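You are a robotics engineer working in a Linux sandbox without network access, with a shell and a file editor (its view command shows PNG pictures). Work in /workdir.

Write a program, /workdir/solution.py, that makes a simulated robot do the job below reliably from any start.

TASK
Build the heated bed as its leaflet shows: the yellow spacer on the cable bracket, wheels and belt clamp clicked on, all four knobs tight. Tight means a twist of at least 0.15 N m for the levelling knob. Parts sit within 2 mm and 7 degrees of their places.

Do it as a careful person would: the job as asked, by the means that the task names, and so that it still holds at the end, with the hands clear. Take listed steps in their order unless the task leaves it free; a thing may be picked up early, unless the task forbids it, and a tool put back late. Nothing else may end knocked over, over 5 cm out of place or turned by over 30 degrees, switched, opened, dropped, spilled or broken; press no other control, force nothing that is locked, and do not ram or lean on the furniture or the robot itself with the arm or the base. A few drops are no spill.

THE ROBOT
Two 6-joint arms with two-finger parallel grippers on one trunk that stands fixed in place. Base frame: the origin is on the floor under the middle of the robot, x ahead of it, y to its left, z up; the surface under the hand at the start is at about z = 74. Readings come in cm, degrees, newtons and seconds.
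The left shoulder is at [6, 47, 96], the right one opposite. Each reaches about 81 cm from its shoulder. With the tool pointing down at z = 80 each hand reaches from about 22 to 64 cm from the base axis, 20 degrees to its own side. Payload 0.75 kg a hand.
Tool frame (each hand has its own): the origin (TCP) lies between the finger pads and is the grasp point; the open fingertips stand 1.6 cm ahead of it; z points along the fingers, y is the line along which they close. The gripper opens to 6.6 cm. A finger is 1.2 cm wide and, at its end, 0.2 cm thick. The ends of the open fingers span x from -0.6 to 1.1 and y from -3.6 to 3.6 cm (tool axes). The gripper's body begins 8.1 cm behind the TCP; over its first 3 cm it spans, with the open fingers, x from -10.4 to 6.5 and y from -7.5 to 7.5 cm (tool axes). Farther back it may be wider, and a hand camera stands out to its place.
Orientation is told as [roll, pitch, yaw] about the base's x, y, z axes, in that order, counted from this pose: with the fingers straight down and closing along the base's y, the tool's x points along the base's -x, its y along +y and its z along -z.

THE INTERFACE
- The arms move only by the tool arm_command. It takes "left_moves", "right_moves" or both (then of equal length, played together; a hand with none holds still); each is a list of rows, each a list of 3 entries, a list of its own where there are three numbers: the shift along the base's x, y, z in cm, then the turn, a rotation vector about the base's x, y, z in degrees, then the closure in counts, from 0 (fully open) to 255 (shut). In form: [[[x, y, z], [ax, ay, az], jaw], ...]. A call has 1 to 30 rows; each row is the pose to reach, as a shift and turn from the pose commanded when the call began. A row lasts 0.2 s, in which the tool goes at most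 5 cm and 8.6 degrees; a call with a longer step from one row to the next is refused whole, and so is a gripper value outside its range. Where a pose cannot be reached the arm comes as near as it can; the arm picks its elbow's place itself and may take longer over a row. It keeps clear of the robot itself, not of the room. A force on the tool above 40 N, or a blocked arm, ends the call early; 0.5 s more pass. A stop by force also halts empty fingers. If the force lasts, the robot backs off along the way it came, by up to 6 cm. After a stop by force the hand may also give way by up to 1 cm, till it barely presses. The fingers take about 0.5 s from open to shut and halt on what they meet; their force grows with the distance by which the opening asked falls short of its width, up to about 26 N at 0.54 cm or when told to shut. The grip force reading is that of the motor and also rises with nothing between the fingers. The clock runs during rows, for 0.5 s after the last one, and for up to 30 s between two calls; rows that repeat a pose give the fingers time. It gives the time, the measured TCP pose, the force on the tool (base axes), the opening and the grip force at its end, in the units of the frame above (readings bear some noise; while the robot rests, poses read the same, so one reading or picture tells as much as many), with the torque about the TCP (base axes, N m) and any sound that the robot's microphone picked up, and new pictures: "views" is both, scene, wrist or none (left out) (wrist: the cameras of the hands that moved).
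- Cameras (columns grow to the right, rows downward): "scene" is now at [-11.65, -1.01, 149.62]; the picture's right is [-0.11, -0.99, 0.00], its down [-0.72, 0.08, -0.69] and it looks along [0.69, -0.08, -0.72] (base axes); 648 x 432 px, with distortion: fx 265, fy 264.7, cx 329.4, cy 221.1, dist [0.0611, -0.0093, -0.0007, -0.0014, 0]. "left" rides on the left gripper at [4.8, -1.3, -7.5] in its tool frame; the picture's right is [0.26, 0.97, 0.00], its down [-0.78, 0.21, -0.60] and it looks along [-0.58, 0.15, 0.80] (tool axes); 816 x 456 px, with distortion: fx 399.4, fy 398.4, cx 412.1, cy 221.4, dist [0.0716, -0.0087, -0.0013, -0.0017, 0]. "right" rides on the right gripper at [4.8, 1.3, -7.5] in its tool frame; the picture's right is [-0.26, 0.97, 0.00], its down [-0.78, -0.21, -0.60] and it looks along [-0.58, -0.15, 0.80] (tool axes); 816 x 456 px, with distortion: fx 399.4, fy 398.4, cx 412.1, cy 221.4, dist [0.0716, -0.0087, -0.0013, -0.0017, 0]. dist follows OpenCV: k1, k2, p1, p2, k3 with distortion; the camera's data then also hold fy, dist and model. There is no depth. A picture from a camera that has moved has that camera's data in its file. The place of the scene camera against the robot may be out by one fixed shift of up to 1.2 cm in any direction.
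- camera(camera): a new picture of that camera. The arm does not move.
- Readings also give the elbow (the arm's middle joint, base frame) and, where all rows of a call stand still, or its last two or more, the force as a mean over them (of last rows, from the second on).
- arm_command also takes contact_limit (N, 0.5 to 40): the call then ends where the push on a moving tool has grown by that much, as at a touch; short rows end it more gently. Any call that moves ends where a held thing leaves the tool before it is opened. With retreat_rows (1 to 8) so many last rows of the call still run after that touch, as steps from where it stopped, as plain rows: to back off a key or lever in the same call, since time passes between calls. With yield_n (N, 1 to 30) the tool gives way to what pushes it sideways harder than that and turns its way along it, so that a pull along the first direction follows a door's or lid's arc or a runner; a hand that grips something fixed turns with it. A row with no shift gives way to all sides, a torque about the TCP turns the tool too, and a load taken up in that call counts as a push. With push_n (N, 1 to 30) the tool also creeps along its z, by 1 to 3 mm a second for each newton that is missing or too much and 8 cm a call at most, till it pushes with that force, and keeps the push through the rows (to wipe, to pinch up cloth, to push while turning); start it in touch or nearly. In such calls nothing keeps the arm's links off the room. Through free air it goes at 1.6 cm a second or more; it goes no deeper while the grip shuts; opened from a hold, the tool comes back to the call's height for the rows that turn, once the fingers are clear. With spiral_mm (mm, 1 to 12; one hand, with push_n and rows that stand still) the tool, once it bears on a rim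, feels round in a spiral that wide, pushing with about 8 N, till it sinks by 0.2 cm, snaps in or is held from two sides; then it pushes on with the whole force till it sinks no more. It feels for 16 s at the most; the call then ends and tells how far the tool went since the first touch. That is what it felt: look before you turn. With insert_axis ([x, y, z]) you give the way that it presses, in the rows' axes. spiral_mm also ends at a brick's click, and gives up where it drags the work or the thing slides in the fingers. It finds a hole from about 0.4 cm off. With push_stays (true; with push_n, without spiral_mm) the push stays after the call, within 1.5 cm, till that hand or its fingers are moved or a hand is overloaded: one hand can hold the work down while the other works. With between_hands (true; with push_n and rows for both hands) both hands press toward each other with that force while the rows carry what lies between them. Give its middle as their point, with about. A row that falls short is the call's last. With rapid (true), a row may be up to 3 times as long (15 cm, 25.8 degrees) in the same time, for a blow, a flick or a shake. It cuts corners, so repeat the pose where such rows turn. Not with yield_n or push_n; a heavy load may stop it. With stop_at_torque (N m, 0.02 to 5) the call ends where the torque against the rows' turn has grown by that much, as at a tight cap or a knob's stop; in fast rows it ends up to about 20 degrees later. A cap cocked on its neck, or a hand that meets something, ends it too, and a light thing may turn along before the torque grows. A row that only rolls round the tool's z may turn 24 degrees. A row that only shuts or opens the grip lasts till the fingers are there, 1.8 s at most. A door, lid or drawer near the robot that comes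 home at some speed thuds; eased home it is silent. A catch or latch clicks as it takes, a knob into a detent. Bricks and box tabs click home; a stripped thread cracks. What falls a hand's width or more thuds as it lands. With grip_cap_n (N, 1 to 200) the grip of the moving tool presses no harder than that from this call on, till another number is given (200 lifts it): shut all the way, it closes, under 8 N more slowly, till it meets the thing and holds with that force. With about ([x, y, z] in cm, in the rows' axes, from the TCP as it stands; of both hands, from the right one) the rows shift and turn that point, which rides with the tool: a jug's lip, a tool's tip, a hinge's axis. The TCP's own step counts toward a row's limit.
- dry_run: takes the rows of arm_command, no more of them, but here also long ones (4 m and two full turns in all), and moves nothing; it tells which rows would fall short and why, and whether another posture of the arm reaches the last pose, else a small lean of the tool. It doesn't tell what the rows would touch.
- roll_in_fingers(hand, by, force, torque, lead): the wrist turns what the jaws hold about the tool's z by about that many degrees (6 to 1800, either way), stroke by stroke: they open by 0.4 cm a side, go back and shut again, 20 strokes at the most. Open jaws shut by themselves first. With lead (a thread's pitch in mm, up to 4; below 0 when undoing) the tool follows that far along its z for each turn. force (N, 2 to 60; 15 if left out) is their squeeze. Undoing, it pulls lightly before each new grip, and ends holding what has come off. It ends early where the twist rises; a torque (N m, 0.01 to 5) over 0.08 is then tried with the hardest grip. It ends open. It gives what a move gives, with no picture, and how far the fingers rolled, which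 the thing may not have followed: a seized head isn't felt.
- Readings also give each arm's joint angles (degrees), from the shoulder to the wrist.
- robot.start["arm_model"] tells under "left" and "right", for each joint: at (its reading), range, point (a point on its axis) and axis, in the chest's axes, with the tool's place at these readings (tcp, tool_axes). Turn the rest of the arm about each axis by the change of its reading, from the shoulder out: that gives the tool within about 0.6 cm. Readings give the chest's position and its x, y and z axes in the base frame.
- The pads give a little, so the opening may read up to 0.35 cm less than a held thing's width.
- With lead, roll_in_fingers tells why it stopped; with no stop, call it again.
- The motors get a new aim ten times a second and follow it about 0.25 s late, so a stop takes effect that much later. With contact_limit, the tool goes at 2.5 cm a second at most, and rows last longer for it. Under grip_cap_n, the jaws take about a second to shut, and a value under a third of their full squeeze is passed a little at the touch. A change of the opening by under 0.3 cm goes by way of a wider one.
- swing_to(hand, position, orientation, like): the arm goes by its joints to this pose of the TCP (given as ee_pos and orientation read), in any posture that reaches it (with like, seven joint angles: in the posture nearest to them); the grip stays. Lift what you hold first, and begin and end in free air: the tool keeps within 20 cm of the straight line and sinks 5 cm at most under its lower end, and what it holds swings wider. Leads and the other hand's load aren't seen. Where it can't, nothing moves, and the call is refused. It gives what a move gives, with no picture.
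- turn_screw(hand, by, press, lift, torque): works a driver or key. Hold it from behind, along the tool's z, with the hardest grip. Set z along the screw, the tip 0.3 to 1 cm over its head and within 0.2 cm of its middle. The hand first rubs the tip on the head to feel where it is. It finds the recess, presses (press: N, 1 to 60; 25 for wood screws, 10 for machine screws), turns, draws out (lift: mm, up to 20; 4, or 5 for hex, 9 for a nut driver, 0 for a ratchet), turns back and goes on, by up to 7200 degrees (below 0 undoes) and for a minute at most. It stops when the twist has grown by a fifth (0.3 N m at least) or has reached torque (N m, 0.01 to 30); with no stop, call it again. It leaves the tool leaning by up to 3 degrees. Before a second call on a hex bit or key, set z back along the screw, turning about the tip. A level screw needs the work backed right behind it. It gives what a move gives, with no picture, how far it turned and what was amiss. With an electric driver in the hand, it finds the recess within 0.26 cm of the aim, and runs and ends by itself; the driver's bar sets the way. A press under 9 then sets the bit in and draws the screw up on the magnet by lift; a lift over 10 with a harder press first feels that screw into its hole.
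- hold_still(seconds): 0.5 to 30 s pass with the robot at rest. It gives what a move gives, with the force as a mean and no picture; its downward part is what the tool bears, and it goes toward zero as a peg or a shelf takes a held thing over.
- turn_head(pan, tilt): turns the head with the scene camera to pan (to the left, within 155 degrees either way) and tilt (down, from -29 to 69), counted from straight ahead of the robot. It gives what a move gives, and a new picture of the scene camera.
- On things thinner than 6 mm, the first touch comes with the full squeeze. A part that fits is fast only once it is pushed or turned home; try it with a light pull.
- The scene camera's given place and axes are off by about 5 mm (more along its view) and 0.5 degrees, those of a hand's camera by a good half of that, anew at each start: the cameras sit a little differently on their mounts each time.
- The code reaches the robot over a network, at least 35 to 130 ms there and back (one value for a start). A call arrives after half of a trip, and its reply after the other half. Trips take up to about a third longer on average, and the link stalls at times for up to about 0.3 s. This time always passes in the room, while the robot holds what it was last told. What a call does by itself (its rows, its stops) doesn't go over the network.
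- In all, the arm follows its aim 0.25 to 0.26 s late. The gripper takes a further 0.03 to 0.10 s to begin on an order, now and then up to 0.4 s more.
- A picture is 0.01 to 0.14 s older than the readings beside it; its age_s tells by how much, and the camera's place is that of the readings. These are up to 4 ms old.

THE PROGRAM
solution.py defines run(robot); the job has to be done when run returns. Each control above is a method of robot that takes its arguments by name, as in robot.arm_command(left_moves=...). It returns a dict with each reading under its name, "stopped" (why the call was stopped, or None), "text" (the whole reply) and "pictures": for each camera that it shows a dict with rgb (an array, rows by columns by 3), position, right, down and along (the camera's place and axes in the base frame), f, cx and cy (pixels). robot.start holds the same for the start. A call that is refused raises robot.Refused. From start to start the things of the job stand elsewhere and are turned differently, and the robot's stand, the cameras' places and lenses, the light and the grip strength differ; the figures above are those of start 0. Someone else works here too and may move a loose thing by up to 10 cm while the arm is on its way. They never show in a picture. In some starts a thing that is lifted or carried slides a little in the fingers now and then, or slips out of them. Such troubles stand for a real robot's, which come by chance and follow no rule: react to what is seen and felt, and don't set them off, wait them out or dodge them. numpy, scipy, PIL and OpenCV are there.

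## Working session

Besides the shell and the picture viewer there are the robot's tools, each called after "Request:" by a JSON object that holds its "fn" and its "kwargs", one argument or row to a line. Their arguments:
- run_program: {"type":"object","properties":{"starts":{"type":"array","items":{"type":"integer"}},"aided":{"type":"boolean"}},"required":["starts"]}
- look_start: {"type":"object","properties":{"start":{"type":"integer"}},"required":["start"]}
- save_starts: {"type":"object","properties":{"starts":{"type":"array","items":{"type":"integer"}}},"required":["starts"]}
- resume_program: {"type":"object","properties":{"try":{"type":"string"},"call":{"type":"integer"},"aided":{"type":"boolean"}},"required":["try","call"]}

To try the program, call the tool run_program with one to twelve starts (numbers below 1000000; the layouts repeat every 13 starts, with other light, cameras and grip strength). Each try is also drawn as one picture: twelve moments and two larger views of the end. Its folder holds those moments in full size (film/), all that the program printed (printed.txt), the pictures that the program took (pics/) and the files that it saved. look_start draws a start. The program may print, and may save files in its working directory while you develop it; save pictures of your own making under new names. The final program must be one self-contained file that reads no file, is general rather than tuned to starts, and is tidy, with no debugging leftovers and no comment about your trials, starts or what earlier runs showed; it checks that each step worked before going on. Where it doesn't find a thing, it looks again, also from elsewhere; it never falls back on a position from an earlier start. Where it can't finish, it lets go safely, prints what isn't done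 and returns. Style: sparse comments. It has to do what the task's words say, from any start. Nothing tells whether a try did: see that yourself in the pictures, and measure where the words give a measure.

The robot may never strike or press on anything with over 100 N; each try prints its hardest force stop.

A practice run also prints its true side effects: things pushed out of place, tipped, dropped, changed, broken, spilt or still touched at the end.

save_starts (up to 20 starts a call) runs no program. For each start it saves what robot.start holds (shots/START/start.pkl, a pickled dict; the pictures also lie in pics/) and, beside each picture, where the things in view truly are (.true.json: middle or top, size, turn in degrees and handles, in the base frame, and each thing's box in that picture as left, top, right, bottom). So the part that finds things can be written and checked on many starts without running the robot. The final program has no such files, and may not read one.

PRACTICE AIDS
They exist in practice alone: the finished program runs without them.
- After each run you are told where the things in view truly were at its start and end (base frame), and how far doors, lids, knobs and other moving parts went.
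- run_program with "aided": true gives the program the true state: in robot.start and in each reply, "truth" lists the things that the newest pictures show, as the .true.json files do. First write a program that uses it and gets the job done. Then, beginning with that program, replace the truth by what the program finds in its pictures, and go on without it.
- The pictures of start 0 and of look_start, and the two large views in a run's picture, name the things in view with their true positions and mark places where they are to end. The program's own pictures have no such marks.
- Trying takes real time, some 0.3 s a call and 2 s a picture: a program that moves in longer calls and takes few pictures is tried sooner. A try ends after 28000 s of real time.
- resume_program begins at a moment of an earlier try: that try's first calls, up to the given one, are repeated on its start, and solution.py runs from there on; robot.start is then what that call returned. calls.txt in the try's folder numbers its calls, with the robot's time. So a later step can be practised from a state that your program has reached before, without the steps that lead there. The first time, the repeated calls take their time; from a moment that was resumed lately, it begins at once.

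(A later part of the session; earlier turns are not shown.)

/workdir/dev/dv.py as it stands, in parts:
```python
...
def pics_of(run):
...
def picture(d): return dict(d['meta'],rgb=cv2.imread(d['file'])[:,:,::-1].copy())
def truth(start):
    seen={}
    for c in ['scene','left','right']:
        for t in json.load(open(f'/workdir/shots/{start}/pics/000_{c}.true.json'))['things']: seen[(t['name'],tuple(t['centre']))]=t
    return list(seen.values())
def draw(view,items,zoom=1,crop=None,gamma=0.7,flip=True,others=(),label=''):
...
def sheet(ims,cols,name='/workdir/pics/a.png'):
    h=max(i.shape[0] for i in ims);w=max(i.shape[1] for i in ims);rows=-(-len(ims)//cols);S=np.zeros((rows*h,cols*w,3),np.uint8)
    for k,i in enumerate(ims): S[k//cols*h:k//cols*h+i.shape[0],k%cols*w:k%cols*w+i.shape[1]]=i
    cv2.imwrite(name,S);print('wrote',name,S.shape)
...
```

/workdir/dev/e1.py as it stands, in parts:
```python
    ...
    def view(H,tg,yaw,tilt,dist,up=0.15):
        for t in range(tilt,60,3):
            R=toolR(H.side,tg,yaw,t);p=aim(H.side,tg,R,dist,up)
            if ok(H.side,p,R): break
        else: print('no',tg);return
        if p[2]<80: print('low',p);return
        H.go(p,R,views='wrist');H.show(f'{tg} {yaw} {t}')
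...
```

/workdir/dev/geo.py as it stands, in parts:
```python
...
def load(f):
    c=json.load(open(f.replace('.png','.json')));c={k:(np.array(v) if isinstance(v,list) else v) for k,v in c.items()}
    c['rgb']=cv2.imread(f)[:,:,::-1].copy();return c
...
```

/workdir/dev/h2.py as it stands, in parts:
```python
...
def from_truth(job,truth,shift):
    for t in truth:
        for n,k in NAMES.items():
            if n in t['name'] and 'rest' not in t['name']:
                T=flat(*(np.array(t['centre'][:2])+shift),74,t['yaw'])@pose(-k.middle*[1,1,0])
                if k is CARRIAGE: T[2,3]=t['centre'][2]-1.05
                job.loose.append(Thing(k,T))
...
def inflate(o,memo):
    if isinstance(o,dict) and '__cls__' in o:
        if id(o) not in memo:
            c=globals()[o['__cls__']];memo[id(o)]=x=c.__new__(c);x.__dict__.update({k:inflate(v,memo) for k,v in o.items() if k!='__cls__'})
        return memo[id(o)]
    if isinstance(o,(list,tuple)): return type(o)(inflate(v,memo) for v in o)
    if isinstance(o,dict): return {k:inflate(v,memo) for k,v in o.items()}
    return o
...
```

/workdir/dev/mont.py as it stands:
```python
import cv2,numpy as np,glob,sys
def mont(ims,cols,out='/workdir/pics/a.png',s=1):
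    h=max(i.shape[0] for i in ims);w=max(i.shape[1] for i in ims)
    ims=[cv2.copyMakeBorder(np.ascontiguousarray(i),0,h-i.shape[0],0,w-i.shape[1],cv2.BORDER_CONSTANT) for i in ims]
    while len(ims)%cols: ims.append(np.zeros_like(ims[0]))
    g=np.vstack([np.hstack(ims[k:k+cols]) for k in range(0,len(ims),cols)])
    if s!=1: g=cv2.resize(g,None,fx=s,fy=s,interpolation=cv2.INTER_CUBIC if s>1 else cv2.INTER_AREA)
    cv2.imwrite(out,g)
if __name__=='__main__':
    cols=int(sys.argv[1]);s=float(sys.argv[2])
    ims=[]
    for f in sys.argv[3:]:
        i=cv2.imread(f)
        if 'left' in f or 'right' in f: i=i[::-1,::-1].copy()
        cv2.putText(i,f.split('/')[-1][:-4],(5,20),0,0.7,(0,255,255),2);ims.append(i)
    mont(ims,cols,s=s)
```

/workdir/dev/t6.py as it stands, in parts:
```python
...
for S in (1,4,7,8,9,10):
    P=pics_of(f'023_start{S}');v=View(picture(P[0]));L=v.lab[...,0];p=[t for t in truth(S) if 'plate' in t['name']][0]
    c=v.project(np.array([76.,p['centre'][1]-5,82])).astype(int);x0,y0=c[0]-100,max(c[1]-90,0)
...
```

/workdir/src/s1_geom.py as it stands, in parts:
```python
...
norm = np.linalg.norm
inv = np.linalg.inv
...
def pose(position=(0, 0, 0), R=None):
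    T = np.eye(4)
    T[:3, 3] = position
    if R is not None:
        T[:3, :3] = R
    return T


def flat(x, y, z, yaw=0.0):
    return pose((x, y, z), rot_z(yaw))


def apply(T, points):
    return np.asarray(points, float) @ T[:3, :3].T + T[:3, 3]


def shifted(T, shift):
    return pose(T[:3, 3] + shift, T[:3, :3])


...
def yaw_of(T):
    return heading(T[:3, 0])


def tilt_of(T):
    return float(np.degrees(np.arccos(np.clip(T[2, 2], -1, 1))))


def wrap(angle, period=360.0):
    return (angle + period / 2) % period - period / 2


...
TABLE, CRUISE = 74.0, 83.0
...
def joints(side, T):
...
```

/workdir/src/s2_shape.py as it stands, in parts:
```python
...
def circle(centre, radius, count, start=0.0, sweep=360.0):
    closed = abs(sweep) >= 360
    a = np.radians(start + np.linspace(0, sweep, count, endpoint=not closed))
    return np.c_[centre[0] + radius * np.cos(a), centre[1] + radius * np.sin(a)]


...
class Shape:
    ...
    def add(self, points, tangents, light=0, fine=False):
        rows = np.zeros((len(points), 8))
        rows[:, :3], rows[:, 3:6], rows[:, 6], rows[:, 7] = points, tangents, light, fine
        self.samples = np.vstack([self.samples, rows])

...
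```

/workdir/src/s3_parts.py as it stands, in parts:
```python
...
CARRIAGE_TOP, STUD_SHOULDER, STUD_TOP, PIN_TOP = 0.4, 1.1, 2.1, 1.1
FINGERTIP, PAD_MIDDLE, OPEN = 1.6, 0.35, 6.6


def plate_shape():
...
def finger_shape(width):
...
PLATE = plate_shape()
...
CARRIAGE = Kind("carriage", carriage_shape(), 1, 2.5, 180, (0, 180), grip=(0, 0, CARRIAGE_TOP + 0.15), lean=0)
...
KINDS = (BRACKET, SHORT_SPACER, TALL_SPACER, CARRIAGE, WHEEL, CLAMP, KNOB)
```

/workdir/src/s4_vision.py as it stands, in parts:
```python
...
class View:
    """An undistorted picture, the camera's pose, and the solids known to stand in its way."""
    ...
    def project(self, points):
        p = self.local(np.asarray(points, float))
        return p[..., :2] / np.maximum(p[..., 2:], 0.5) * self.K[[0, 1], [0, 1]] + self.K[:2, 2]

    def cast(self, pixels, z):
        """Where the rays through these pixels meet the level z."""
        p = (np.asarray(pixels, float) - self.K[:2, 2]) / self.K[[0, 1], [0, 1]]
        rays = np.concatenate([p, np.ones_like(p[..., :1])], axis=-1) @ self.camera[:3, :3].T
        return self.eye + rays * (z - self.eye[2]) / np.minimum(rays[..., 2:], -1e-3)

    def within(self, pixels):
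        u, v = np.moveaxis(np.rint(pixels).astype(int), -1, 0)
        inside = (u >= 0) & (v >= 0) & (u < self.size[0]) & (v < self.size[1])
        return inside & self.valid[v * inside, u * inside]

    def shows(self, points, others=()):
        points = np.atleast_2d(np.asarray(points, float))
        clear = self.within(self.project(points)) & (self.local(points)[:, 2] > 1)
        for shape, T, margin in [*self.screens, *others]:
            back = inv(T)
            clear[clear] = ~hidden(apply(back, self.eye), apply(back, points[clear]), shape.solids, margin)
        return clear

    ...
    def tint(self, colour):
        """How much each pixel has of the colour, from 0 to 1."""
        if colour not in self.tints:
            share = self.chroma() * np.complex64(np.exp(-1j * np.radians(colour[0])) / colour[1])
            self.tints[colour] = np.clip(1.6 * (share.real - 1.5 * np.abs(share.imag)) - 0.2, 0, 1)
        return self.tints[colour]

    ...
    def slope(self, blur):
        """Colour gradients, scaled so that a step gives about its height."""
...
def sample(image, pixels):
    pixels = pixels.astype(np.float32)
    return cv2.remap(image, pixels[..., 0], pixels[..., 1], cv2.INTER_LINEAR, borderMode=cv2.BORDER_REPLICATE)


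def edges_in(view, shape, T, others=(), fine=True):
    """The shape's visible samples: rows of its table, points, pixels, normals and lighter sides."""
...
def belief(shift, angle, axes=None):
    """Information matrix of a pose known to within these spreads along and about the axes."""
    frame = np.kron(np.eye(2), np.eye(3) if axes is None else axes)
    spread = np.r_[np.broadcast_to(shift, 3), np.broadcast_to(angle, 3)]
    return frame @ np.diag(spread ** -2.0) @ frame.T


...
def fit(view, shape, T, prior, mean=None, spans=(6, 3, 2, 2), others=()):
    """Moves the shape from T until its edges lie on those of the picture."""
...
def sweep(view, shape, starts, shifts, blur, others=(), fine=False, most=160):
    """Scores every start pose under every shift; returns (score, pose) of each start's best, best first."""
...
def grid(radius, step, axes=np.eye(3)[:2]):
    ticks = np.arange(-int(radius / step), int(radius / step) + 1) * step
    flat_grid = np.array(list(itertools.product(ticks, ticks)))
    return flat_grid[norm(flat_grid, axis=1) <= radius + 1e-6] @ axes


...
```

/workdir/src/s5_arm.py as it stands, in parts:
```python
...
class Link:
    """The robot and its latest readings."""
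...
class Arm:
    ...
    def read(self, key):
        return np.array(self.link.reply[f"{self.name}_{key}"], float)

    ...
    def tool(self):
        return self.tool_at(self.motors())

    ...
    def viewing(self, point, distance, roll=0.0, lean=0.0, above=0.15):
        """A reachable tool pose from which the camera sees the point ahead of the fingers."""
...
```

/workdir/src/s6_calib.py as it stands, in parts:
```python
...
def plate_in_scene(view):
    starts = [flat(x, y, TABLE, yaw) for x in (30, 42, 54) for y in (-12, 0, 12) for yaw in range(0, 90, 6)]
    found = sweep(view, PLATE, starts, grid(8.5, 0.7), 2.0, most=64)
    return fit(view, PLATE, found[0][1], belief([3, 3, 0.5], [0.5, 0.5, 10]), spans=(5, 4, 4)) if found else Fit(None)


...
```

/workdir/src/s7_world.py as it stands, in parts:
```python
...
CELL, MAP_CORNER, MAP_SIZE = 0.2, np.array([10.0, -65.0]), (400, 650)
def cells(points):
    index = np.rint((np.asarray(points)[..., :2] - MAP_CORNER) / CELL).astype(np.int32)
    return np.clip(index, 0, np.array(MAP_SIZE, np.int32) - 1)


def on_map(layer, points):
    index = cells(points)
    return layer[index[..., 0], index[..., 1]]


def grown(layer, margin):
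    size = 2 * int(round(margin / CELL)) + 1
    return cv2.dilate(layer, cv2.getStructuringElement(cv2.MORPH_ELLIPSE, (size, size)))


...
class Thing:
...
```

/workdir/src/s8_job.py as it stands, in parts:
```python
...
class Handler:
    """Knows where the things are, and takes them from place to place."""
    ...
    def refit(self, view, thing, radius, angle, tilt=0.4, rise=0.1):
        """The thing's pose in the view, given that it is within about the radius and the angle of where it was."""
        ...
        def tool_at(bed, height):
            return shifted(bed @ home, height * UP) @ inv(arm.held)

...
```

View /workdir/pics/a.png

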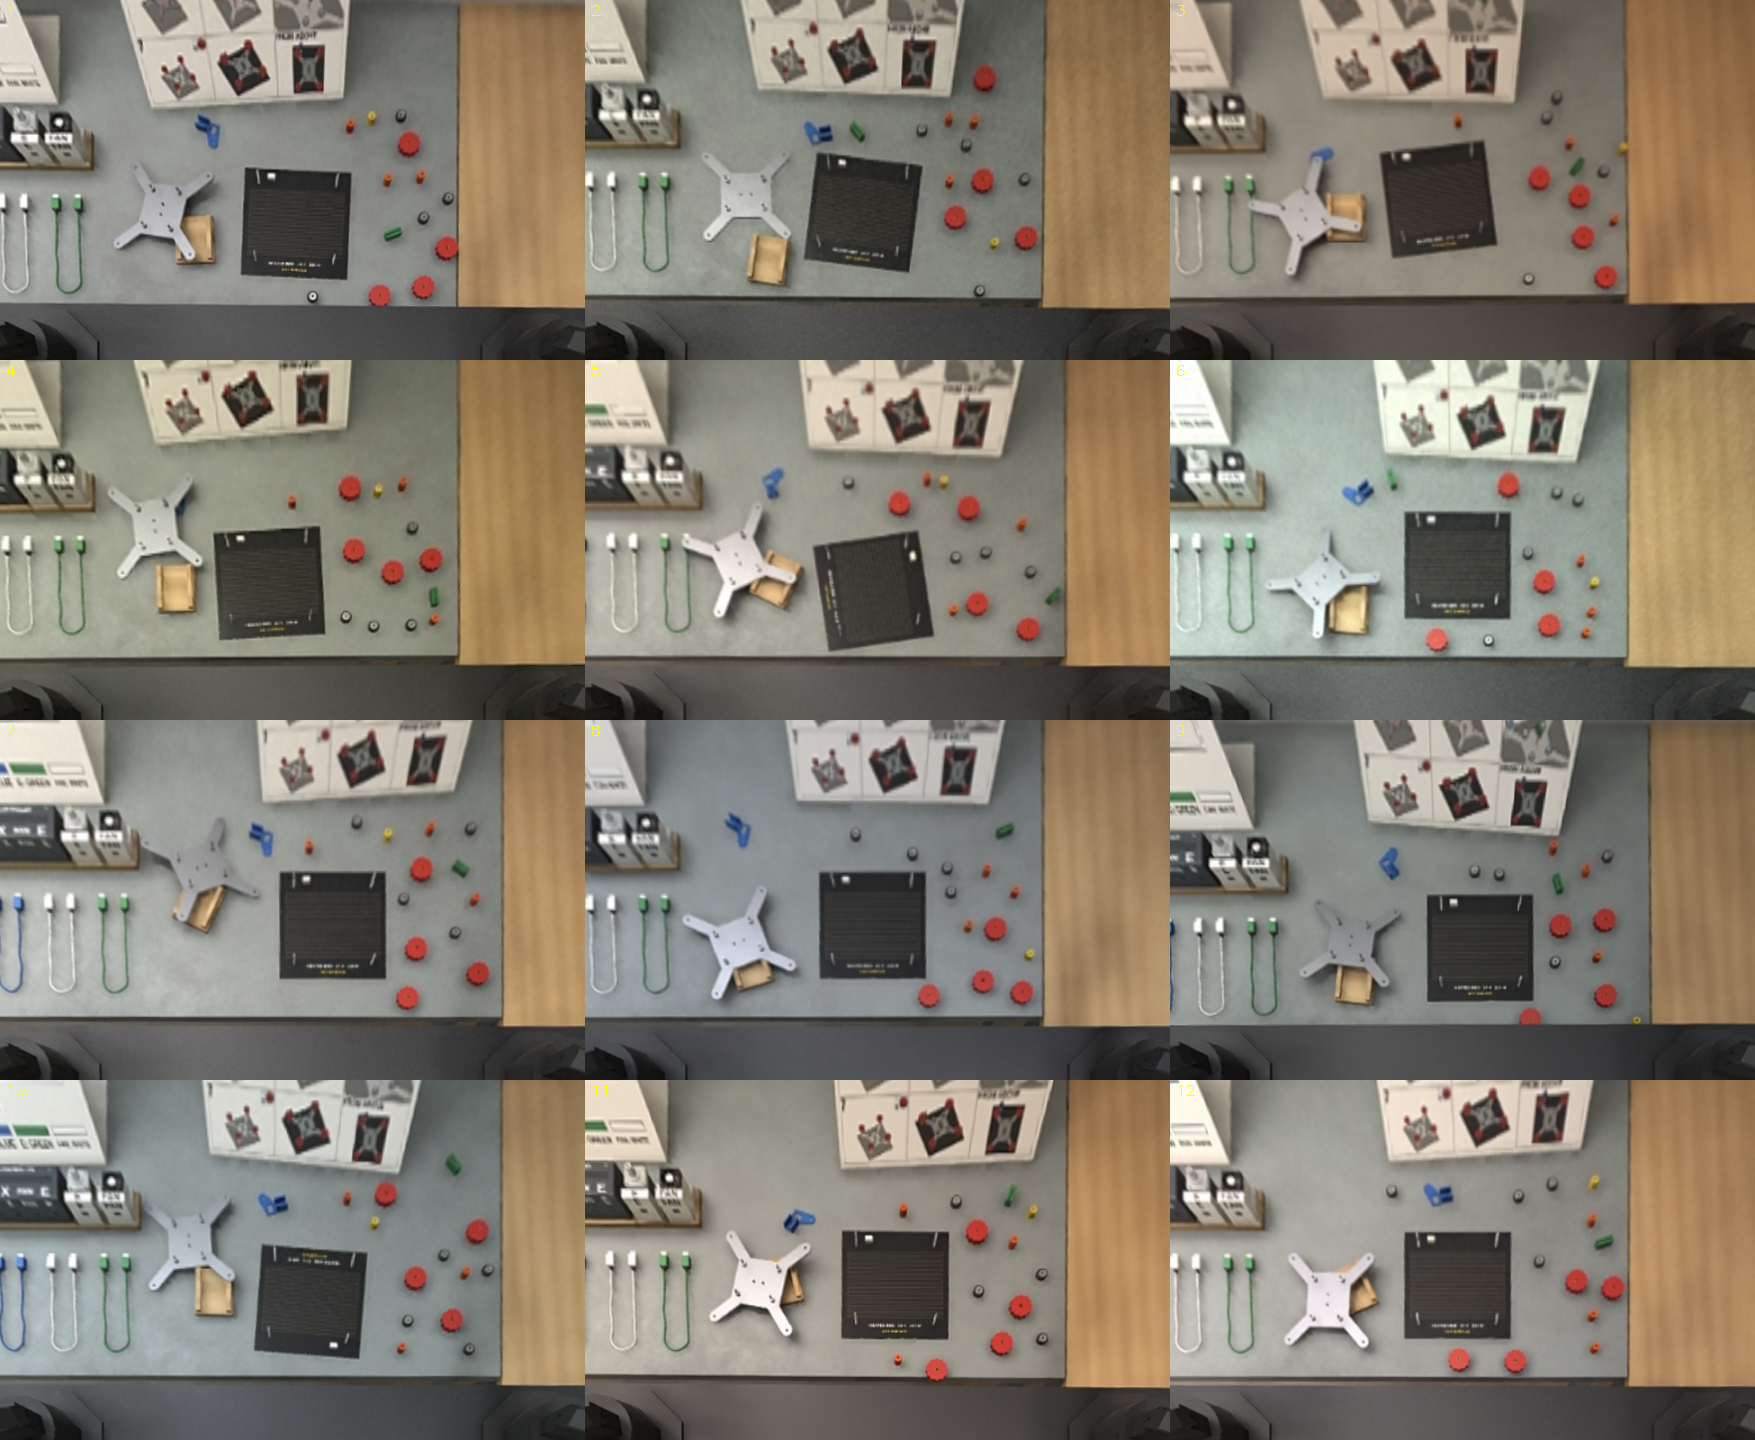

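```bash
cd /workdir/dev; python3 - <<'E'
import pickle,glob,re,collections
keys=collections.defaultdict(set)
for f in glob.glob('/workdir/runs/*/log.pkl'):
    try: L=pickle.load(open(f,'rb'))
    except Exception as e: continue
    for e in L:
        for k,v in e['r'].items():
            if k.startswith(('left_','right_')) and k.split('_',1)[1] in('ee_pos','orientation','force','wrist_torque','width','gripper_force','joint angles','elbow'): continue
            if k in('text','truth','t','chest position','chest axes','head pan, tilt'): continue
            keys[k].add(re.sub(r'-?\d+\.?\d*','N',str(v))[:230])
for k,v in keys.items():
    print(k[:100],len(v))
    for s in list(v)[:7]: print('     ',s)
E
ls /workdir/runs | tail -30 | tr '\n' ' '; ls /workdir/runs/023_start1 | head -50 | tr '\n' ' '
```

```text
stopped 7
      the twist at the wrist rose to the torque asked for
      None
      stopped in row N (right hand): it sank and bears again, or is held from two sides; the commanded pose is now the measured one
      stopped in row N (right hand): the torque grew by the amount asked; the commanded pose is now the measured one
      stopped in row N (right hand): the force on the tool passed its limit at N N (the readings are from after the stop); the commanded pose is now the measured one
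      the jaws are shut, and hold nothing
      the force on the tool changed by as much as was asked; the commanded pose is now the measured one
right joints allow a turn about the tool's z of 1
      [N, N]
left_mean force 1
      [N, N, N]
right_mean force 1
      [N, N, N]
left joints allow a turn about the tool's z of 1
      [N, N]
right hand would fall short 3
      row N, N (row N: the arm would meet the other arm; short by N cm and N degrees; another posture of the arm reaches the last pose)
      row N (row N: the arm would meet the robot's body; short by N cm and N degrees; no clear posture reaches the last pose from here; it does with the tool turned by [N, N, N] degrees about the base axes)
      row N, N (row N: the arm would meet the other arm; short by N cm and N degrees; no clear posture reaches the last pose from here; it does with the tool turned by [N, N, N] degrees about the base axes)
every row is in reach 1
      
taken 1
      
stops so far 1
      N, the hardest at N N
stopped in row 12 (right hand) 1
      the force on the tool passed its limit at N N (the readings are from after the stop); the commanded pose is now the measured one
stopped in row 11 (right hand) 1
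      the force on the tool passed its limit at N N (the readings are from after the stop); the commanded pose is now the measured one
right hand out of reach, approached as far as the arm can 1
      row N (row N: joint N at its end (N is at the shoulder); short by N cm and N degrees)
heard 2
      snap
      thud
fingers rolled 1
      N
strokes 1
      N
stopped in row 6 (right hand) 1
      the torque grew by the amount asked; the commanded pose is now the measured one
the right tool went since the first touch 1
      [N, N, N]
stopped in row 2 (right hand) 1
      it sank and bears again, or is held from two sides; the commanded pose is now the measured one
stopped in row 16 (right hand) 1
      the torque grew by the amount asked; the commanded pose is now the measured one
006_start1 007_start1 007_start5 008_start2 009_start0 010_start0 011_start0 012_start0 013_start0 014_start0 015_start0 016_start0 017_start0 018_start0 019_start0 020_start0 021_start0 022_start0 023_start1 023_start10 023_start11 023_start12 023_start2 023_start3 023_start4 023_start5 023_start6 023_start7 023_start8 023_start9 calls.txt ck57.pkl film film.png log.pkl out.txt p002_scene.png p004_left.png p006_left.png p008_left.png p010_left.png p012_left.png p015_left.png p017_left.png p020_left.png p022_left.png p024_left.png p026_left.png p028_left.png p031_right.png p033_right.png p035_right.png p037_right.png p039_right.png p042_right.png p044_right.png p047_right.png p049_right.png p051_right.png p053_right.png p055_right.png pics printed.txt solution.py 
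```

```bash
cd /workdir; cat >> src/s7_world.py <<'E'


# ---------------------------------------------------------------- finding things

def map_points(z):
    return np.dstack([*(MAP_CORNER[:, None, None] + CELL * np.indices(MAP_SIZE)), np.full(MAP_SIZE, z)])


def shadow(view, things):
    """The cells of the table that the things hide from the view."""
    layer = np.zeros(MAP_SIZE, np.uint8)
    for thing in things:
        for corners in thing.shape.corners:
            outline = cells(view.cast(view.project(apply(thing.T, corners)), TABLE))
            cv2.fillConvexPoly(layer, cv2.convexHull(outline[:, ::-1].copy()), 1)
    return layer


def read_table(view, bed):
    """Where the table is bare, and how high whatever else stands on it may be."""
    pixels = view.project(map_points(TABLE))
    lab = sample(view.lab, pixels)
    rate = norm(sample(view.slope(1.0).reshape(*view.lab.shape[:2], 6)[..., :3], pixels), axis=-1) \
        + norm(sample(view.slope(1.0).reshape(*view.lab.shape[:2], 6)[..., 3:], pixels), axis=-1)
    smooth = cv2.morphologyEx(np.uint8((rate < 4.5) & view.within(pixels)), cv2.MORPH_OPEN, np.ones((5, 5), np.uint8))
    labels = cv2.connectedComponents(smooth, connectivity=4)[1]
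    plate = shadow(view, [bed])
    votes = np.bincount(labels[(grown(plate, 3.0) > grown(plate, 1.5)) & (smooth > 0)], minlength=labels.max() + 1)
    bare = grown(np.uint8(votes[labels] > 0.06 * votes.sum()), 0.6)
    wood = np.uint8(sample(view.tint(WOOD), pixels) > 0.4)
    return bare, wood
E
python3 - <<'E'
import re
p='/workdir/src/s3_parts.py';s=open(p).read()
s=s.replace("FINGERTIP, PAD_MIDDLE, OPEN = 1.6, 0.35, 6.6\n","FINGERTIP, PAD_MIDDLE, OPEN = 1.6, 0.35, 6.6\nWOOD = (33, 0.35)\n")
open(p,'w').write(s)
E
cd dev; cat > t7.py <<'E'
from dv import *
ims=[]
for S in range(1,13):
    P=pics_of(f'023_start{S}');v=View(picture(P[0]));f=plate_in_scene(v);p=[t for t in truth(S) if 'plate' in t['name']][0]
    v.camera=shifted(v.camera,np.r_[p['centre'][:2],74]-f.T[:3,3]);px=v.project(map_points(74.))
    t0=time.time();bare,wood=read_table(v,Thing(None,flat(*p['centre'][:2],74,p['yaw']),PLATE))
    im=(sample(v.rgb,px)[...,::-1]*255).astype(np.uint8).copy();im[bare>0]=im[bare>0]*.6+np.array([0,100,0]);im[wood>0]=im[wood>0]*.5+np.array([120,0,120]);im=im[::-1,::-1].copy()
    ims.append(cv2.resize(im,None,fx=.7,fy=.7,interpolation=cv2.INTER_AREA));cv2.putText(ims[-1],str(S),(5,15),0,.5,(0,255,255))
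sheet(ims,3)
E
python3 t7.py
```

```text
wrote /workdir/pics/a.png (1120, 1365, 3)
```

View /workdir/pics/a.png

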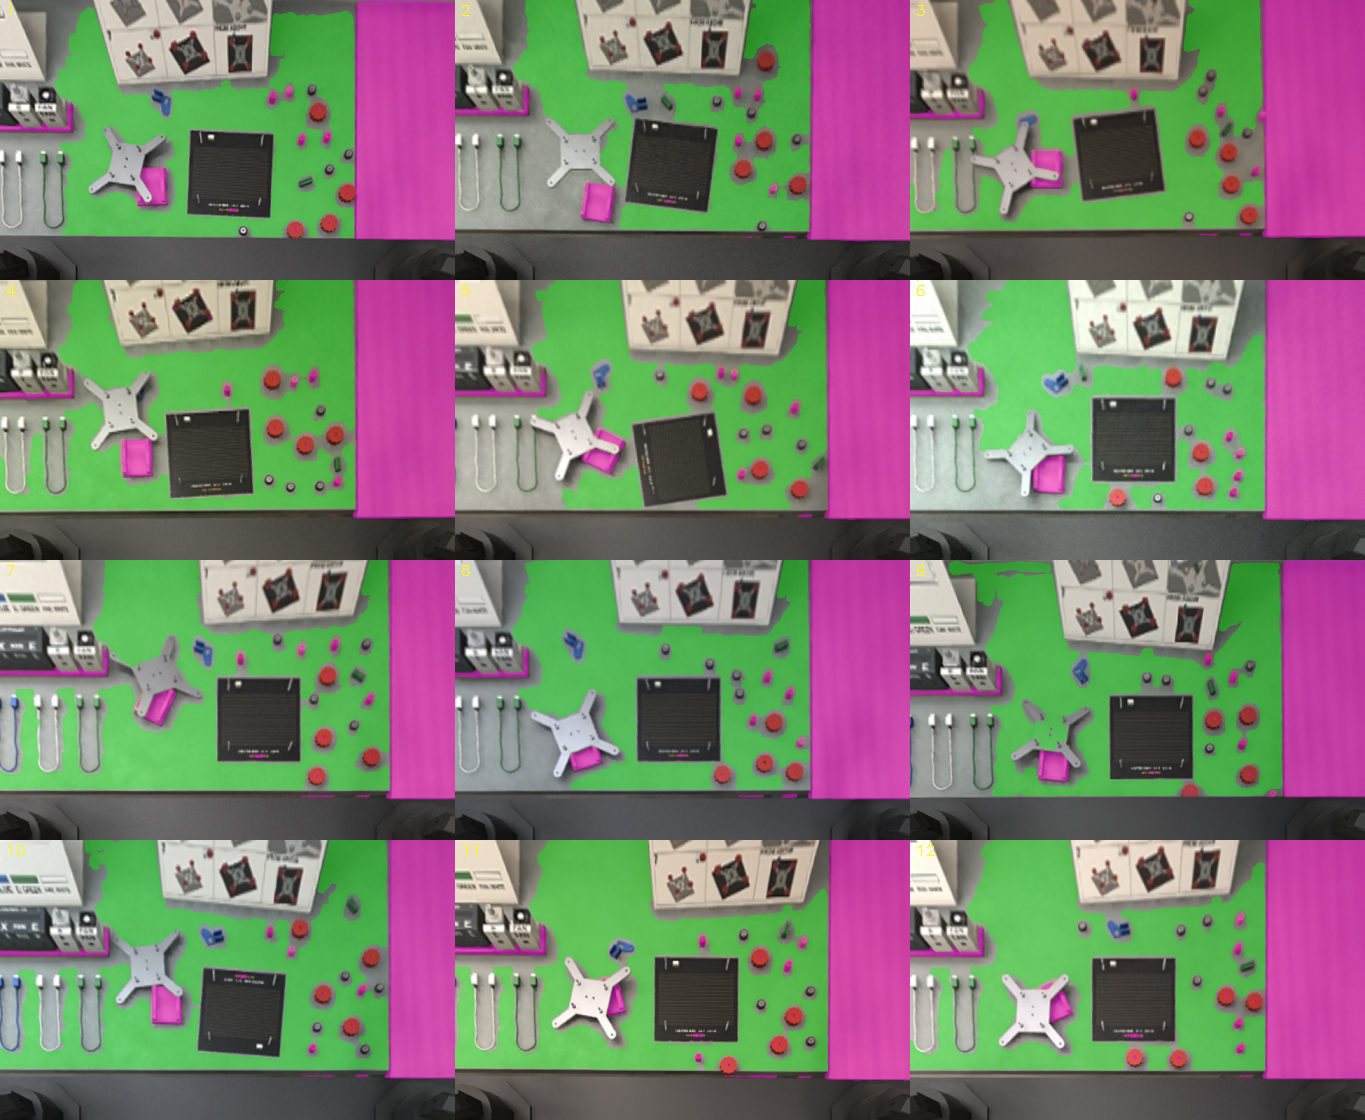

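```bash
cd /workdir; python3 - <<'E'
p='/workdir/src/s7_world.py';s=open(p).read()
s=s[:s.index('def read_table')]
s+='''def hull_of(layer):
    return cv2.fillConvexPoly(np.zeros_like(layer), cv2.convexHull(cv2.findNonZero(layer)), 1)


def depth_in(layer):
    return cv2.distanceTransform(np.uint8(layer), cv2.DIST_L2, 5) * CELL


class Chart:
    """What the head camera tells of the table: where it is bare, and how high the other things on it may be."""

    def __init__(self, view, bed):
        self.view = view
        pixels = view.project(map_points(TABLE))
        rough = sample(norm(view.slope(1.0), axis=3).sum(axis=2), pixels) > 4.5
        smooth = np.uint8(depth_in(~rough & view.within(pixels)) > 0.3)
        count, labels = cv2.connectedComponents(smooth, connectivity=4)
        plate = shadow(view, [bed])
        votes = np.bincount(labels[(grown(plate, 3.0) > grown(plate, 1.5)) & (smooth > 0)], minlength=count)
        table = np.uint8(votes[labels] > 0.06 * votes.sum())
        lab = sample(view.lab, pixels)
        alike = norm((lab - np.median(lab[table > 0], axis=0)) / [12, 4, 4], axis=2) < 1
        self.seen_bare = grown(table | (smooth & alike & hull_of(table)), 0.5)
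        self.wood = np.uint8(sample(view.tint(WOOD), pixels) > 0.4)
        self.explain([bed])

    def explain(self, things):
        """Takes the known things off the chart."""
        known = grown(shadow(self.view, things), 1.0)
        flat_ones = grown(shadow(self.view, [thing for thing in things if thing.kind is not CARRIAGE]), 1.0)
        self.bare = self.seen_bare | flat_ones
        self.likely_bare = self.bare | (known > grown(self.wood, 0.6) * (1 - flat_ones))
        depth = depth_in((self.seen_bare | self.wood | known) == 0) * (map_points(0)[..., 0] > 45)
        self.heights = np.float32((TABLE + 1.8 * depth) * (depth > 1.0))
        self.area = grown(hull_of(self.seen_bare), 4.0) * (depth < 1.5)


def candidates(view, kind, area):
    """Places where the view has a patch of about the colour and size of such a part."""
    if kind.shape.colour:
        patches = view.tint(kind.shape.colour) > 0.5
    else:
        light = np.uint8(2.5 * view.lab[..., 0])
        around = cv2.medianBlur(light, 71).astype(np.float32)
        patches = (light < 0.62 * around) | (light > np.maximum(2.2 * around, around + 60))
    for outline in cv2.findContours(np.uint8(patches), cv2.RETR_CCOMP, cv2.CHAIN_APPROX_NONE)[0]:
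        moments = cv2.moments(cv2.convexHull(outline))
        if moments["m00"] < 30:
            continue
        middle = view.cast(np.array([moments["m10"], moments["m01"]]) / moments["m00"], TABLE + kind.middle[2])
        T = pose(middle - kind.middle)
        if norm(middle - view.eye) < 55 and on_map(area, middle) and view.shows(middle)[0]:
            size = cv2.contourArea(cv2.convexHull(np.float32(view.project(apply(T, kind.corners)))))
            if 0.25 * size < moments["m00"] < 2.0 * size:
                yield T
'''
open(p,'w').write(s)
E
cd dev; cat > t8.py <<'E'
from dv import *
exec(open('h2.py').read())
def say(*a): pass
class FakeRobot: pass
def load(S):
    P=pics_of(f'023_start{S}');link=Link.__new__(Link);link.reply=P[-1]['r']
    u=pickle.Unpickler(open(f'/workdir/runs/023_start{S}/ck57.pkl','rb'));u.persistent_load=lambda p:link if p=='link' else KINDS[int(p[1:])]
    job=inflate(u.load(),{});views=[]
    for d in P[1:]:
        arm=job.arms[d['side']>0];tool=arm.tool_at(joints(d['side'],d['tool']));views.append(View(picture(d),tool@arm.mount,[(finger_shape(6.6),tool,.12)]))
    scene=View(picture(P[0]));f=fit(scene,PLATE,job.bed.T,belief([3,3,.01],[.01,.01,3]),spans=(6,5,4,4));scene.camera=job.bed.T@inv(f.T)@scene.camera
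    p=[t for t in truth(S) if 'plate' in t['name']][0];sh=job.bed.T[:2,3]-p['centre'][:2]
    T=Handler.__new__(Handler);T.loose=[];from_truth(T,truth(S),sh)
    return job,scene,views[7:12]+views[19:],T.loose
if __name__=='__main__':
  for S in (1,2,4,6,7,9,10,11,12):
    job,scene,views,tr=load(S);chart=Chart(scene,job.bed);t0=time.time();n=0;out=[]
    for kind in KINDS:
        if kind is CARRIAGE: continue
        res=[]
        for k,v in enumerate(views):
            for T in candidates(v,kind,chart.area):
                f=job.refit(v,Thing(kind,T),1.0,kind.period/2);n+=1;res.append((f.match,f.count,apply(f.T,kind.middle),yaw_of(f.T),k))
        s=kind.name[:6]+':'
        for t in tr:
            if t.kind is kind:
                near=[r for r in res if norm(r[2]-t.middle)<1.5];res=[r for r in res if norm(r[2]-t.middle)>=1.5]
                b=max(near,key=lambda r:r[0]) if near else None
                s+=f' {b[0]:.2f}x{len(near)}'+(f'({wrap(b[3]-yaw_of(t.T),kind.period):.0f})' if kind.period>30 else '') if b else f' MISS{t.middle[:2].round()}'
        if res: b=max(res,key=lambda r:r[0]);s+=f' F{b[0]:.2f}/{b[1]}'+(f'{b[2][:2].round()}' if b[0]>.45 else '')
        out.append(s)
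    print(S,n,f'{time.time()-t0:.0f}s',' | '.join(out))
E
python3 t8.py
```

```text
1 93 12s bracke: MISS[60. 19.] | yellow: 0.88x4 F0.34/50 | orange: 0.92x3 0.91x3 0.89x2 F0.50/21[ 24. -19.] | wheel: 0.75x4 0.69x6 MISS[ 64. -24.] MISS[ 46. -34.] F0.52/46[58. 18.] | belt c: 0.79x4(1) F0.58/96[44. 47.] | knob: 0.87x2 0.97x2 0.81x2 0.87x4
2 71 6s bracke: MISS[60. 13.] | yellow: 0.81x2 F0.58/50[32.  6.] | orange: 0.90x3 0.94x3 0.96x3 F0.69/8[ 50. -24.] | wheel: MISS[ 57. -20.] 0.85x4 MISS[ 60. -10.] MISS[ 50. -33.] F0.37/51 | belt c: MISS[60.  4.] | knob: 0.85x2 0.84x3 0.85x3 MISS[ 71. -23.]
4 79 8s bracke: MISS[58. 26.] | yellow: 0.85x3 | orange: 0.91x2 0.87x3 0.77x1 F0.44/69 | wheel: MISS[ 51. -26.] 0.81x3 0.78x6 0.78x5 F0.52/30[ 90. -38.] | belt c: 0.80x2(1) F0.13/80 | knob: MISS[ 60. -13.] 0.85x3 0.88x3 0.87x2
6 53 5s bracke: MISS[60. 23.] | yellow: 0.74x2 F0.70/13[33.  2.] | orange: 0.75x1 0.89x3 0.69x1 F0.20/70 | wheel: MISS[ 58. -25.] MISS[ 59. -21.] 0.70x4 MISS[ 46. -14.] F0.47/45[53.  7.] | belt c: MISS[62. 16.] F0.09/87 | knob: 0.88x3 0.82x4 0.75x2 MISS[ 61. -10.]
7 69 7s bracke: MISS[63.  7.] | yellow: 0.84x3 F0.59/50[34. -7.] | orange: 0.91x3 MISS[ 50. -40.] 0.89x2 | wheel: MISS[ 67. -14.] MISS[ 65. -39.] MISS[ 50. -25.] 0.64x2 F0.37/56 | belt c: MISS[ 56. -37.] F0.16/97 | knob: 0.82x2 0.92x3 0.91x4 0.76x1
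9 71 8s bracke: MISS[58. 15.] | yellow: 0.92x1 F0.45/50[28. -2.] | orange: 0.91x3 0.87x2 0.91x3 F0.48/28[ 43. -21.] | wheel: MISS[ 59. -32.] 0.81x8 MISS[56. -3.] MISS[55. -8.] F0.34/111 | belt c: MISS[ 53. -21.] F0.58/102[44. 42.] | knob: 0.91x2 0.88x2 0.80x1 0.84x3
10 68 6s bracke: MISS[62.  4.] | yellow: 0.99x5 F0.43/50 | orange: 0.95x3 0.90x2 0.82x1 F0.23/69 | wheel: 0.84x5 MISS[ 47. -43.] 0.74x2 MISS[ 50. -34.] F0.49/40[39. 22.] | belt c: MISS[ 70. -36.] F0.14/80 | knob: 0.84x3 0.85x1 MISS[ 63. -21.] MISS[ 55. -41.]
11 64 7s bracke: MISS[58. 17.] | yellow: 0.75x2 F0.42/50 | orange: 0.82x2 0.90x2 0.84x2 | wheel: 0.73x1 0.74x2 0.76x1 0.86x6 F0.37/111 | belt c: MISS[ 64. -29.] F0.10/82 | knob: 0.77x1 0.74x2 0.83x3 0.84x2
12 57 6s bracke: MISS[64.  6.] | yellow: 0.84x3 F0.57/50[34.  4.] | orange: 0.91x4 0.77x1 0.83x2 F0.24/69 | wheel: MISS[64. 16.] MISS[ 63. -12.] MISS[ 66. -19.] MISS[ 49. -16.] F0.40/72 | belt c: MISS[ 53. -30.] F0.12/79 | knob: 0.82x2 0.79x2 0.83x3 0.88x2
```

```bash
cd /workdir/dev; cat > t9.py <<'E'
from t8 import *
job,scene,views,tr=load(int(sys.argv[1]));chart=Chart(scene,job.bed);ims=[]
for v in views:
    im=draw(v,[(t.shape,t.T) for t in tr][:0],1,gamma=1)
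    for kind in KINDS:
        if kind is CARRIAGE: continue
        for T in candidates(v,kind,chart.area):
            p=np.array(v.size)-1-v.project(apply(T,kind.middle));cv2.circle(im,tuple(p.astype(int)),8+2*KINDS.index(kind),[(255,0,0),(0,255,255),(0,140,255),0,(255,255,255),(0,255,0),(0,0,255)][KINDS.index(kind)],1)
    ims.append(cv2.resize(im,None,fx=.6,fy=.6,interpolation=cv2.INTER_AREA))
sheet(ims,3)
E
python3 t9.py 12
```

```text
wrote /workdir/pics/a.png (1096, 1470, 3)
```

View /workdir/pics/a.png

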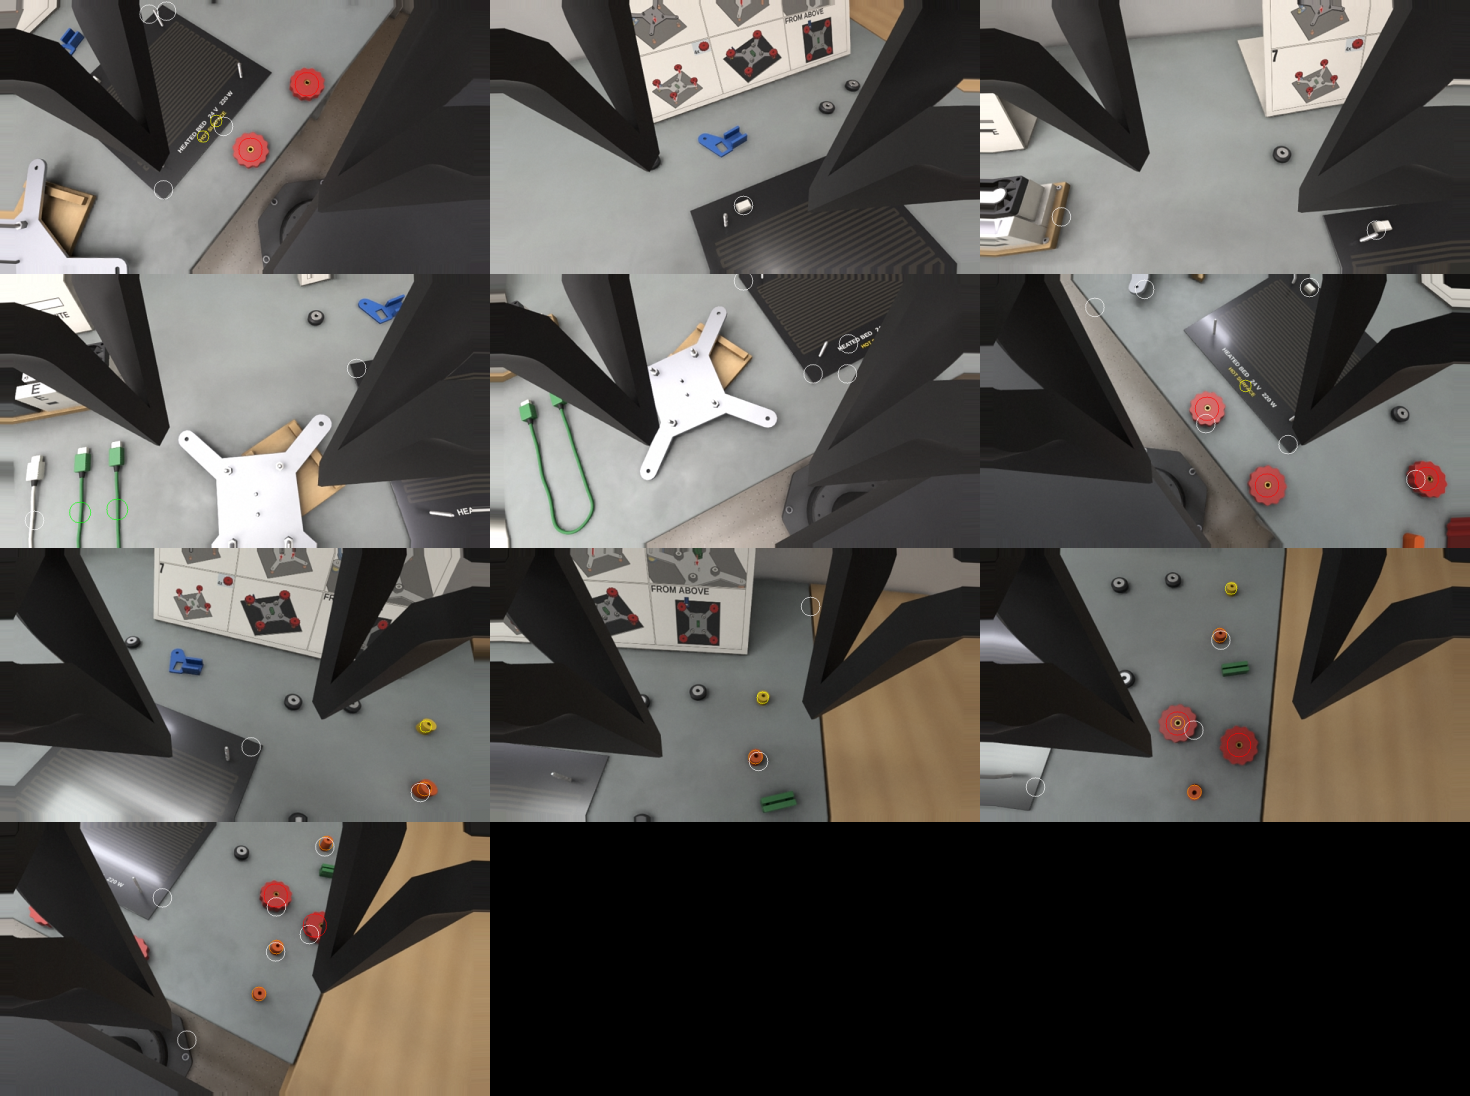

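```bash
cd /workdir; python3 - <<'E'
p='/workdir/src/s7_world.py';s=open(p).read()
s=s.replace('''        self.heights = np.float32((TABLE + 1.8 * depth) * (depth > 1.0))
        self.area = grown(hull_of(self.seen_bare), 4.0) * (depth < 1.5)
''','''        self.heights = np.float32(TABLE + 1.8 * depth) * grown(np.uint8(depth > 5.5), 4.0)
        self.area = grown(hull_of(self.seen_bare), 4.0) * (self.heights == 0)
''')
open(p,'w').write(s)
E
cd dev; python3 t8.py; python3 - <<'E'
from t8 import *
job,scene,views,tr=load(12);arm=job.arms[0];v=copy.copy(views[0])
P=grid(45,1.0)+[50,20,74]
for w in (6.6,0):
  for dist,lean,above in ((32,-20,.15),(32,-35,0),(36,-30,.1),(36,-20,-.1)):
    T=arm.viewing((45,20,74),dist,0,lean,above);v.camera=T@arm.mount;v.screens=[(finger_shape(w),T,.12)]
    ok=np.all([v.shows(P+o) for o in np.c_[circle((0,0),2.5,6),np.zeros(6)]],axis=0)&(norm(P-v.eye,axis=1)<46)
    print(w,dist,lean,above,ok.sum(),T[:3,3],P[ok].mean(0))
E
```

```text
1 113 19s bracke: 0.88x3(-0) | yellow: 0.88x4 F0.34/50 | orange: 0.92x3 0.91x3 0.89x2 F0.50/21[ 24. -19.] | wheel: 0.75x4 0.69x6 0.69x5 0.65x2 F0.52/46[58. 18.] | belt c: 0.79x4(1) F0.58/96[44. 47.] | knob: 0.87x2 0.97x2 0.81x2 0.87x4
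2 108 15s bracke: 0.90x4(0) | yellow: 0.81x2 F0.58/50[32.  6.] | orange: 0.90x3 0.94x3 0.96x3 F0.69/8[ 50. -24.] | wheel: 0.78x8 0.85x4 0.75x5 0.71x2 F0.39/111 | belt c: 0.80x2(1) | knob: 0.85x2 0.84x3 0.85x3 0.84x4
4 102 10s bracke: MISS[58. 26.] | yellow: 0.85x3 | orange: 0.91x2 0.87x3 0.77x1 F0.46/70[78.  8.] | wheel: 0.83x5 0.81x3 0.78x6 0.78x5 F0.52/30[ 90. -38.] | belt c: 0.80x2(1) F0.45/92[48. 51.] | knob: 0.91x3 0.85x3 0.88x3 0.87x2
6 90 16s bracke: 0.93x4(-1) | yellow: 0.74x2 F0.70/13[33.  2.] | orange: 0.75x1 0.89x3 0.69x1 F0.20/70 | wheel: 0.70x7 0.69x5 0.70x4 0.78x5 F0.47/45[53.  7.] | belt c: 0.80x3(-2) F0.09/87 | knob: 0.88x3 0.82x4 0.75x2 0.86x3
7 99 16s bracke: 0.89x3(-0) | yellow: 0.84x3 F0.59/50[34. -7.] | orange: 0.91x3 MISS[ 50. -40.] 0.89x2 | wheel: 0.79x4 0.72x2 0.70x3 0.64x2 F0.47/91[61. 40.] | belt c: 0.85x2(0) F0.35/99 | knob: 0.82x2 0.92x3 0.91x4 0.76x1
9 99 18s bracke: 0.92x3(0) | yellow: 0.92x1 F0.45/50[28. -2.] | orange: 0.91x3 0.87x2 0.91x3 F0.48/28[ 43. -21.] | wheel: 0.75x5 0.81x8 0.73x3 0.79x4 F0.35/115 | belt c: 0.89x5(-1) F0.58/102[44. 42.] | knob: 0.91x2 0.88x2 0.80x1 0.84x3
10 88 13s bracke: 0.92x2(0) | yellow: 0.99x5 F0.43/50 | orange: 0.95x3 0.90x2 0.82x1 F0.23/69 | wheel: 0.84x5 0.72x2 0.74x2 0.69x2 F0.49/40[39. 22.] | belt c: 0.76x1(-1) F0.43/99 | knob: 0.84x3 0.85x1 0.89x3 0.90x1
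11 92 19s bracke: 0.88x3(-1) | yellow: 0.75x2 F0.42/50 | orange: 0.82x2 0.90x2 0.84x2 | wheel: 0.73x2 0.74x2 0.76x7 0.86x6 F0.37/111 | belt c: 0.87x3(-1) F0.55/71[50. 46.] | knob: 0.77x1 0.74x2 0.89x4 0.84x2
12 94 20s bracke: 0.93x3(0) | yellow: 0.84x3 F0.57/50[34.  4.] | orange: 0.91x4 0.77x1 0.83x2 F0.24/69 | wheel: 0.76x5 0.78x5 0.80x6 0.75x4 F0.40/72 | belt c: 0.84x3(1) F0.48/92[47. 52.] | knob: 0.82x2 0.79x2 0.83x3 0.88x2
6.6 32 -20 0.15 1006 [41.749 19.169 96.926] [53.444 19.44  74.   ]
6.6 32 -35 0 890 [40.324 18.898 96.612] [46.927 23.435 74.   ]
6.6 36 -30 0.1 1023 [ 40.946  18.646 100.783] [49.802 19.157 74.   ]
6.6 36 -20 -0.1 1022 [33.091 22.287 98.378] [44.232 22.565 74.   ]
0 32 -20 0.15 500 [41.749 19.169 96.926] [44.522 26.848 74.   ]
0 32 -35 0 508 [40.324 18.898 96.612] [40.118 29.553 74.   ]
0 36 -30 0.1 536 [ 40.946  18.646 100.783] [39.819 22.961 74.   ]
0 36 -20 -0.1 521 [33.091 22.287 98.378] [35.198 28.916 74.   ]
```

```bash
cd /workdir/dev; cat > t10.py <<'E'
from t8 import *
def carriage_in_scene(view,others):
    starts=[flat(x,y,TABLE+.5,yaw) for x in (33,45,57) for y in range(-42,43,12) for yaw in range(0,90,5)]
    return sweep(view,CARRIAGE.shape,starts,grid(8.5,0.6),1.5,others,most=80)
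for S in (1,2,3,4,5,6,7,8,9,10,11,12):
    P=pics_of(f'023_start{S}');v=View(picture(P[0]));f=plate_in_scene(v);p=[t for t in truth(S) if 'plate' in t['name']][0]
    v.camera=shifted(v.camera,np.r_[p['centre'][:2],74]-f.T[:3,3]);c=[t for t in truth(S) if t['name']=='bed carriage'][0]
    t0=time.time();r=carriage_in_scene(v,());T=r[0][1];other=[s for s,Q in r if norm((Q-T)[:2,3])>4 or abs(wrap(yaw_of(Q)-yaw_of(T),90))>15][0]
    s=f"{S} {time.time()-t0:.1f}s {r[0][0]:.2f} {other:.2f} {T[:2,3]-c['centre'][:2]} {wrap(yaw_of(T)-c['yaw'],90):.0f} tilt {c['tilt']} z {c['centre'][2]-1.05:.1f}"
    if S not in (3,5,8):
        job,scene,views,tr=load(S);T=shifted(T,[*(job.bed.T[:2,3]-p['centre'][:2]),0]);v=max(views,key=lambda v:len(edges_in(v,CARRIAGE.shape,T,fine=False)[0]))
        for q in (0,90):
            th=Thing(CARRIAGE,T@flat(0,0,0,q));f=job.refit(v,th,2.5,8,6,1);th.T=f.T;g=job.refit(v,th,.5,2,3,.5)
            s+=f" | {wrap(yaw_of(g.T)-c['yaw'],180):.0f} {f.match:.2f} {g.match:.2f}/{g.count} t{tilt_of(g.T):.1f} z{g.T[2,3]:.1f}"
    print(s)
E
python3 t10.py
```

```text
1 8.0s 0.46 0.35 [1.2 0.9] 3 tilt 8 z 75.4 | 1 0.79 0.79/384 t8.3 z75.4 | -90 0.30 0.30/395 t5.9 z75.2
2 7.4s 0.52 0.31 [0.3 0. ] -2 tilt 0 z 74.0 | -1 0.80 0.80/432 t0.2 z74.0 | 89 0.34 0.34/432 t0.2 z74.0
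3 6.5s 0.46 0.33 [0.6 0.5] 0 tilt 4 z 75.5
4 6.6s 0.48 0.35 [-0.2 -0.5] -1 tilt 4 z 74.9 | -90 0.28 0.28/429 t2.9 z74.0 | -1 0.81 0.81/417 t4.1 z75.0
5 6.9s 0.57 0.37 [1.2 0.8] 0 tilt 2 z 75.7
6 6.8s 0.45 0.40 [0.8 0.8] 1 tilt 9 z 75.5 | -0 0.79 0.79/314 t8.7 z75.4 | 90 0.32 0.32/326 t2.2 z75.0
7 7.1s 0.36 0.35 [1.3 0.5] -1 tilt 9 z 75.5 | 0 0.65 0.65/335 t8.7 z75.6 | -88 0.25 0.26/317 t5.0 z75.2
8 6.6s 0.65 0.31 [0.6 0.3] -1 tilt 0 z 75.8
9 6.3s 0.37 0.34 [ 1.4 -0.1] -3 tilt 8 z 75.4 | 0 0.73 0.73/406 t7.9 z75.4 | 87 0.26 0.26/404 t3.2 z73.6
10 6.4s 0.44 0.36 [-0.4 -0.9] -3 tilt 6 z 75.0 | 90 0.25 0.27/383 t4.3 z70.9 | 0 0.78 0.78/334 t5.4 z75.1
11 6.2s 0.54 0.37 [0.5 0.5] -1 tilt 8 z 75.8 | 89 0.25 0.29/430 t5.1 z75.0 | -1 0.79 0.79/412 t8.0 z75.6
12 6.7s 0.59 0.29 [0.7 0.5] 0 tilt 7 z 75.5 | 0 0.83 0.83/339 t7.1 z75.6 | -90 0.27 0.30/269 t4.3 z76.7
```

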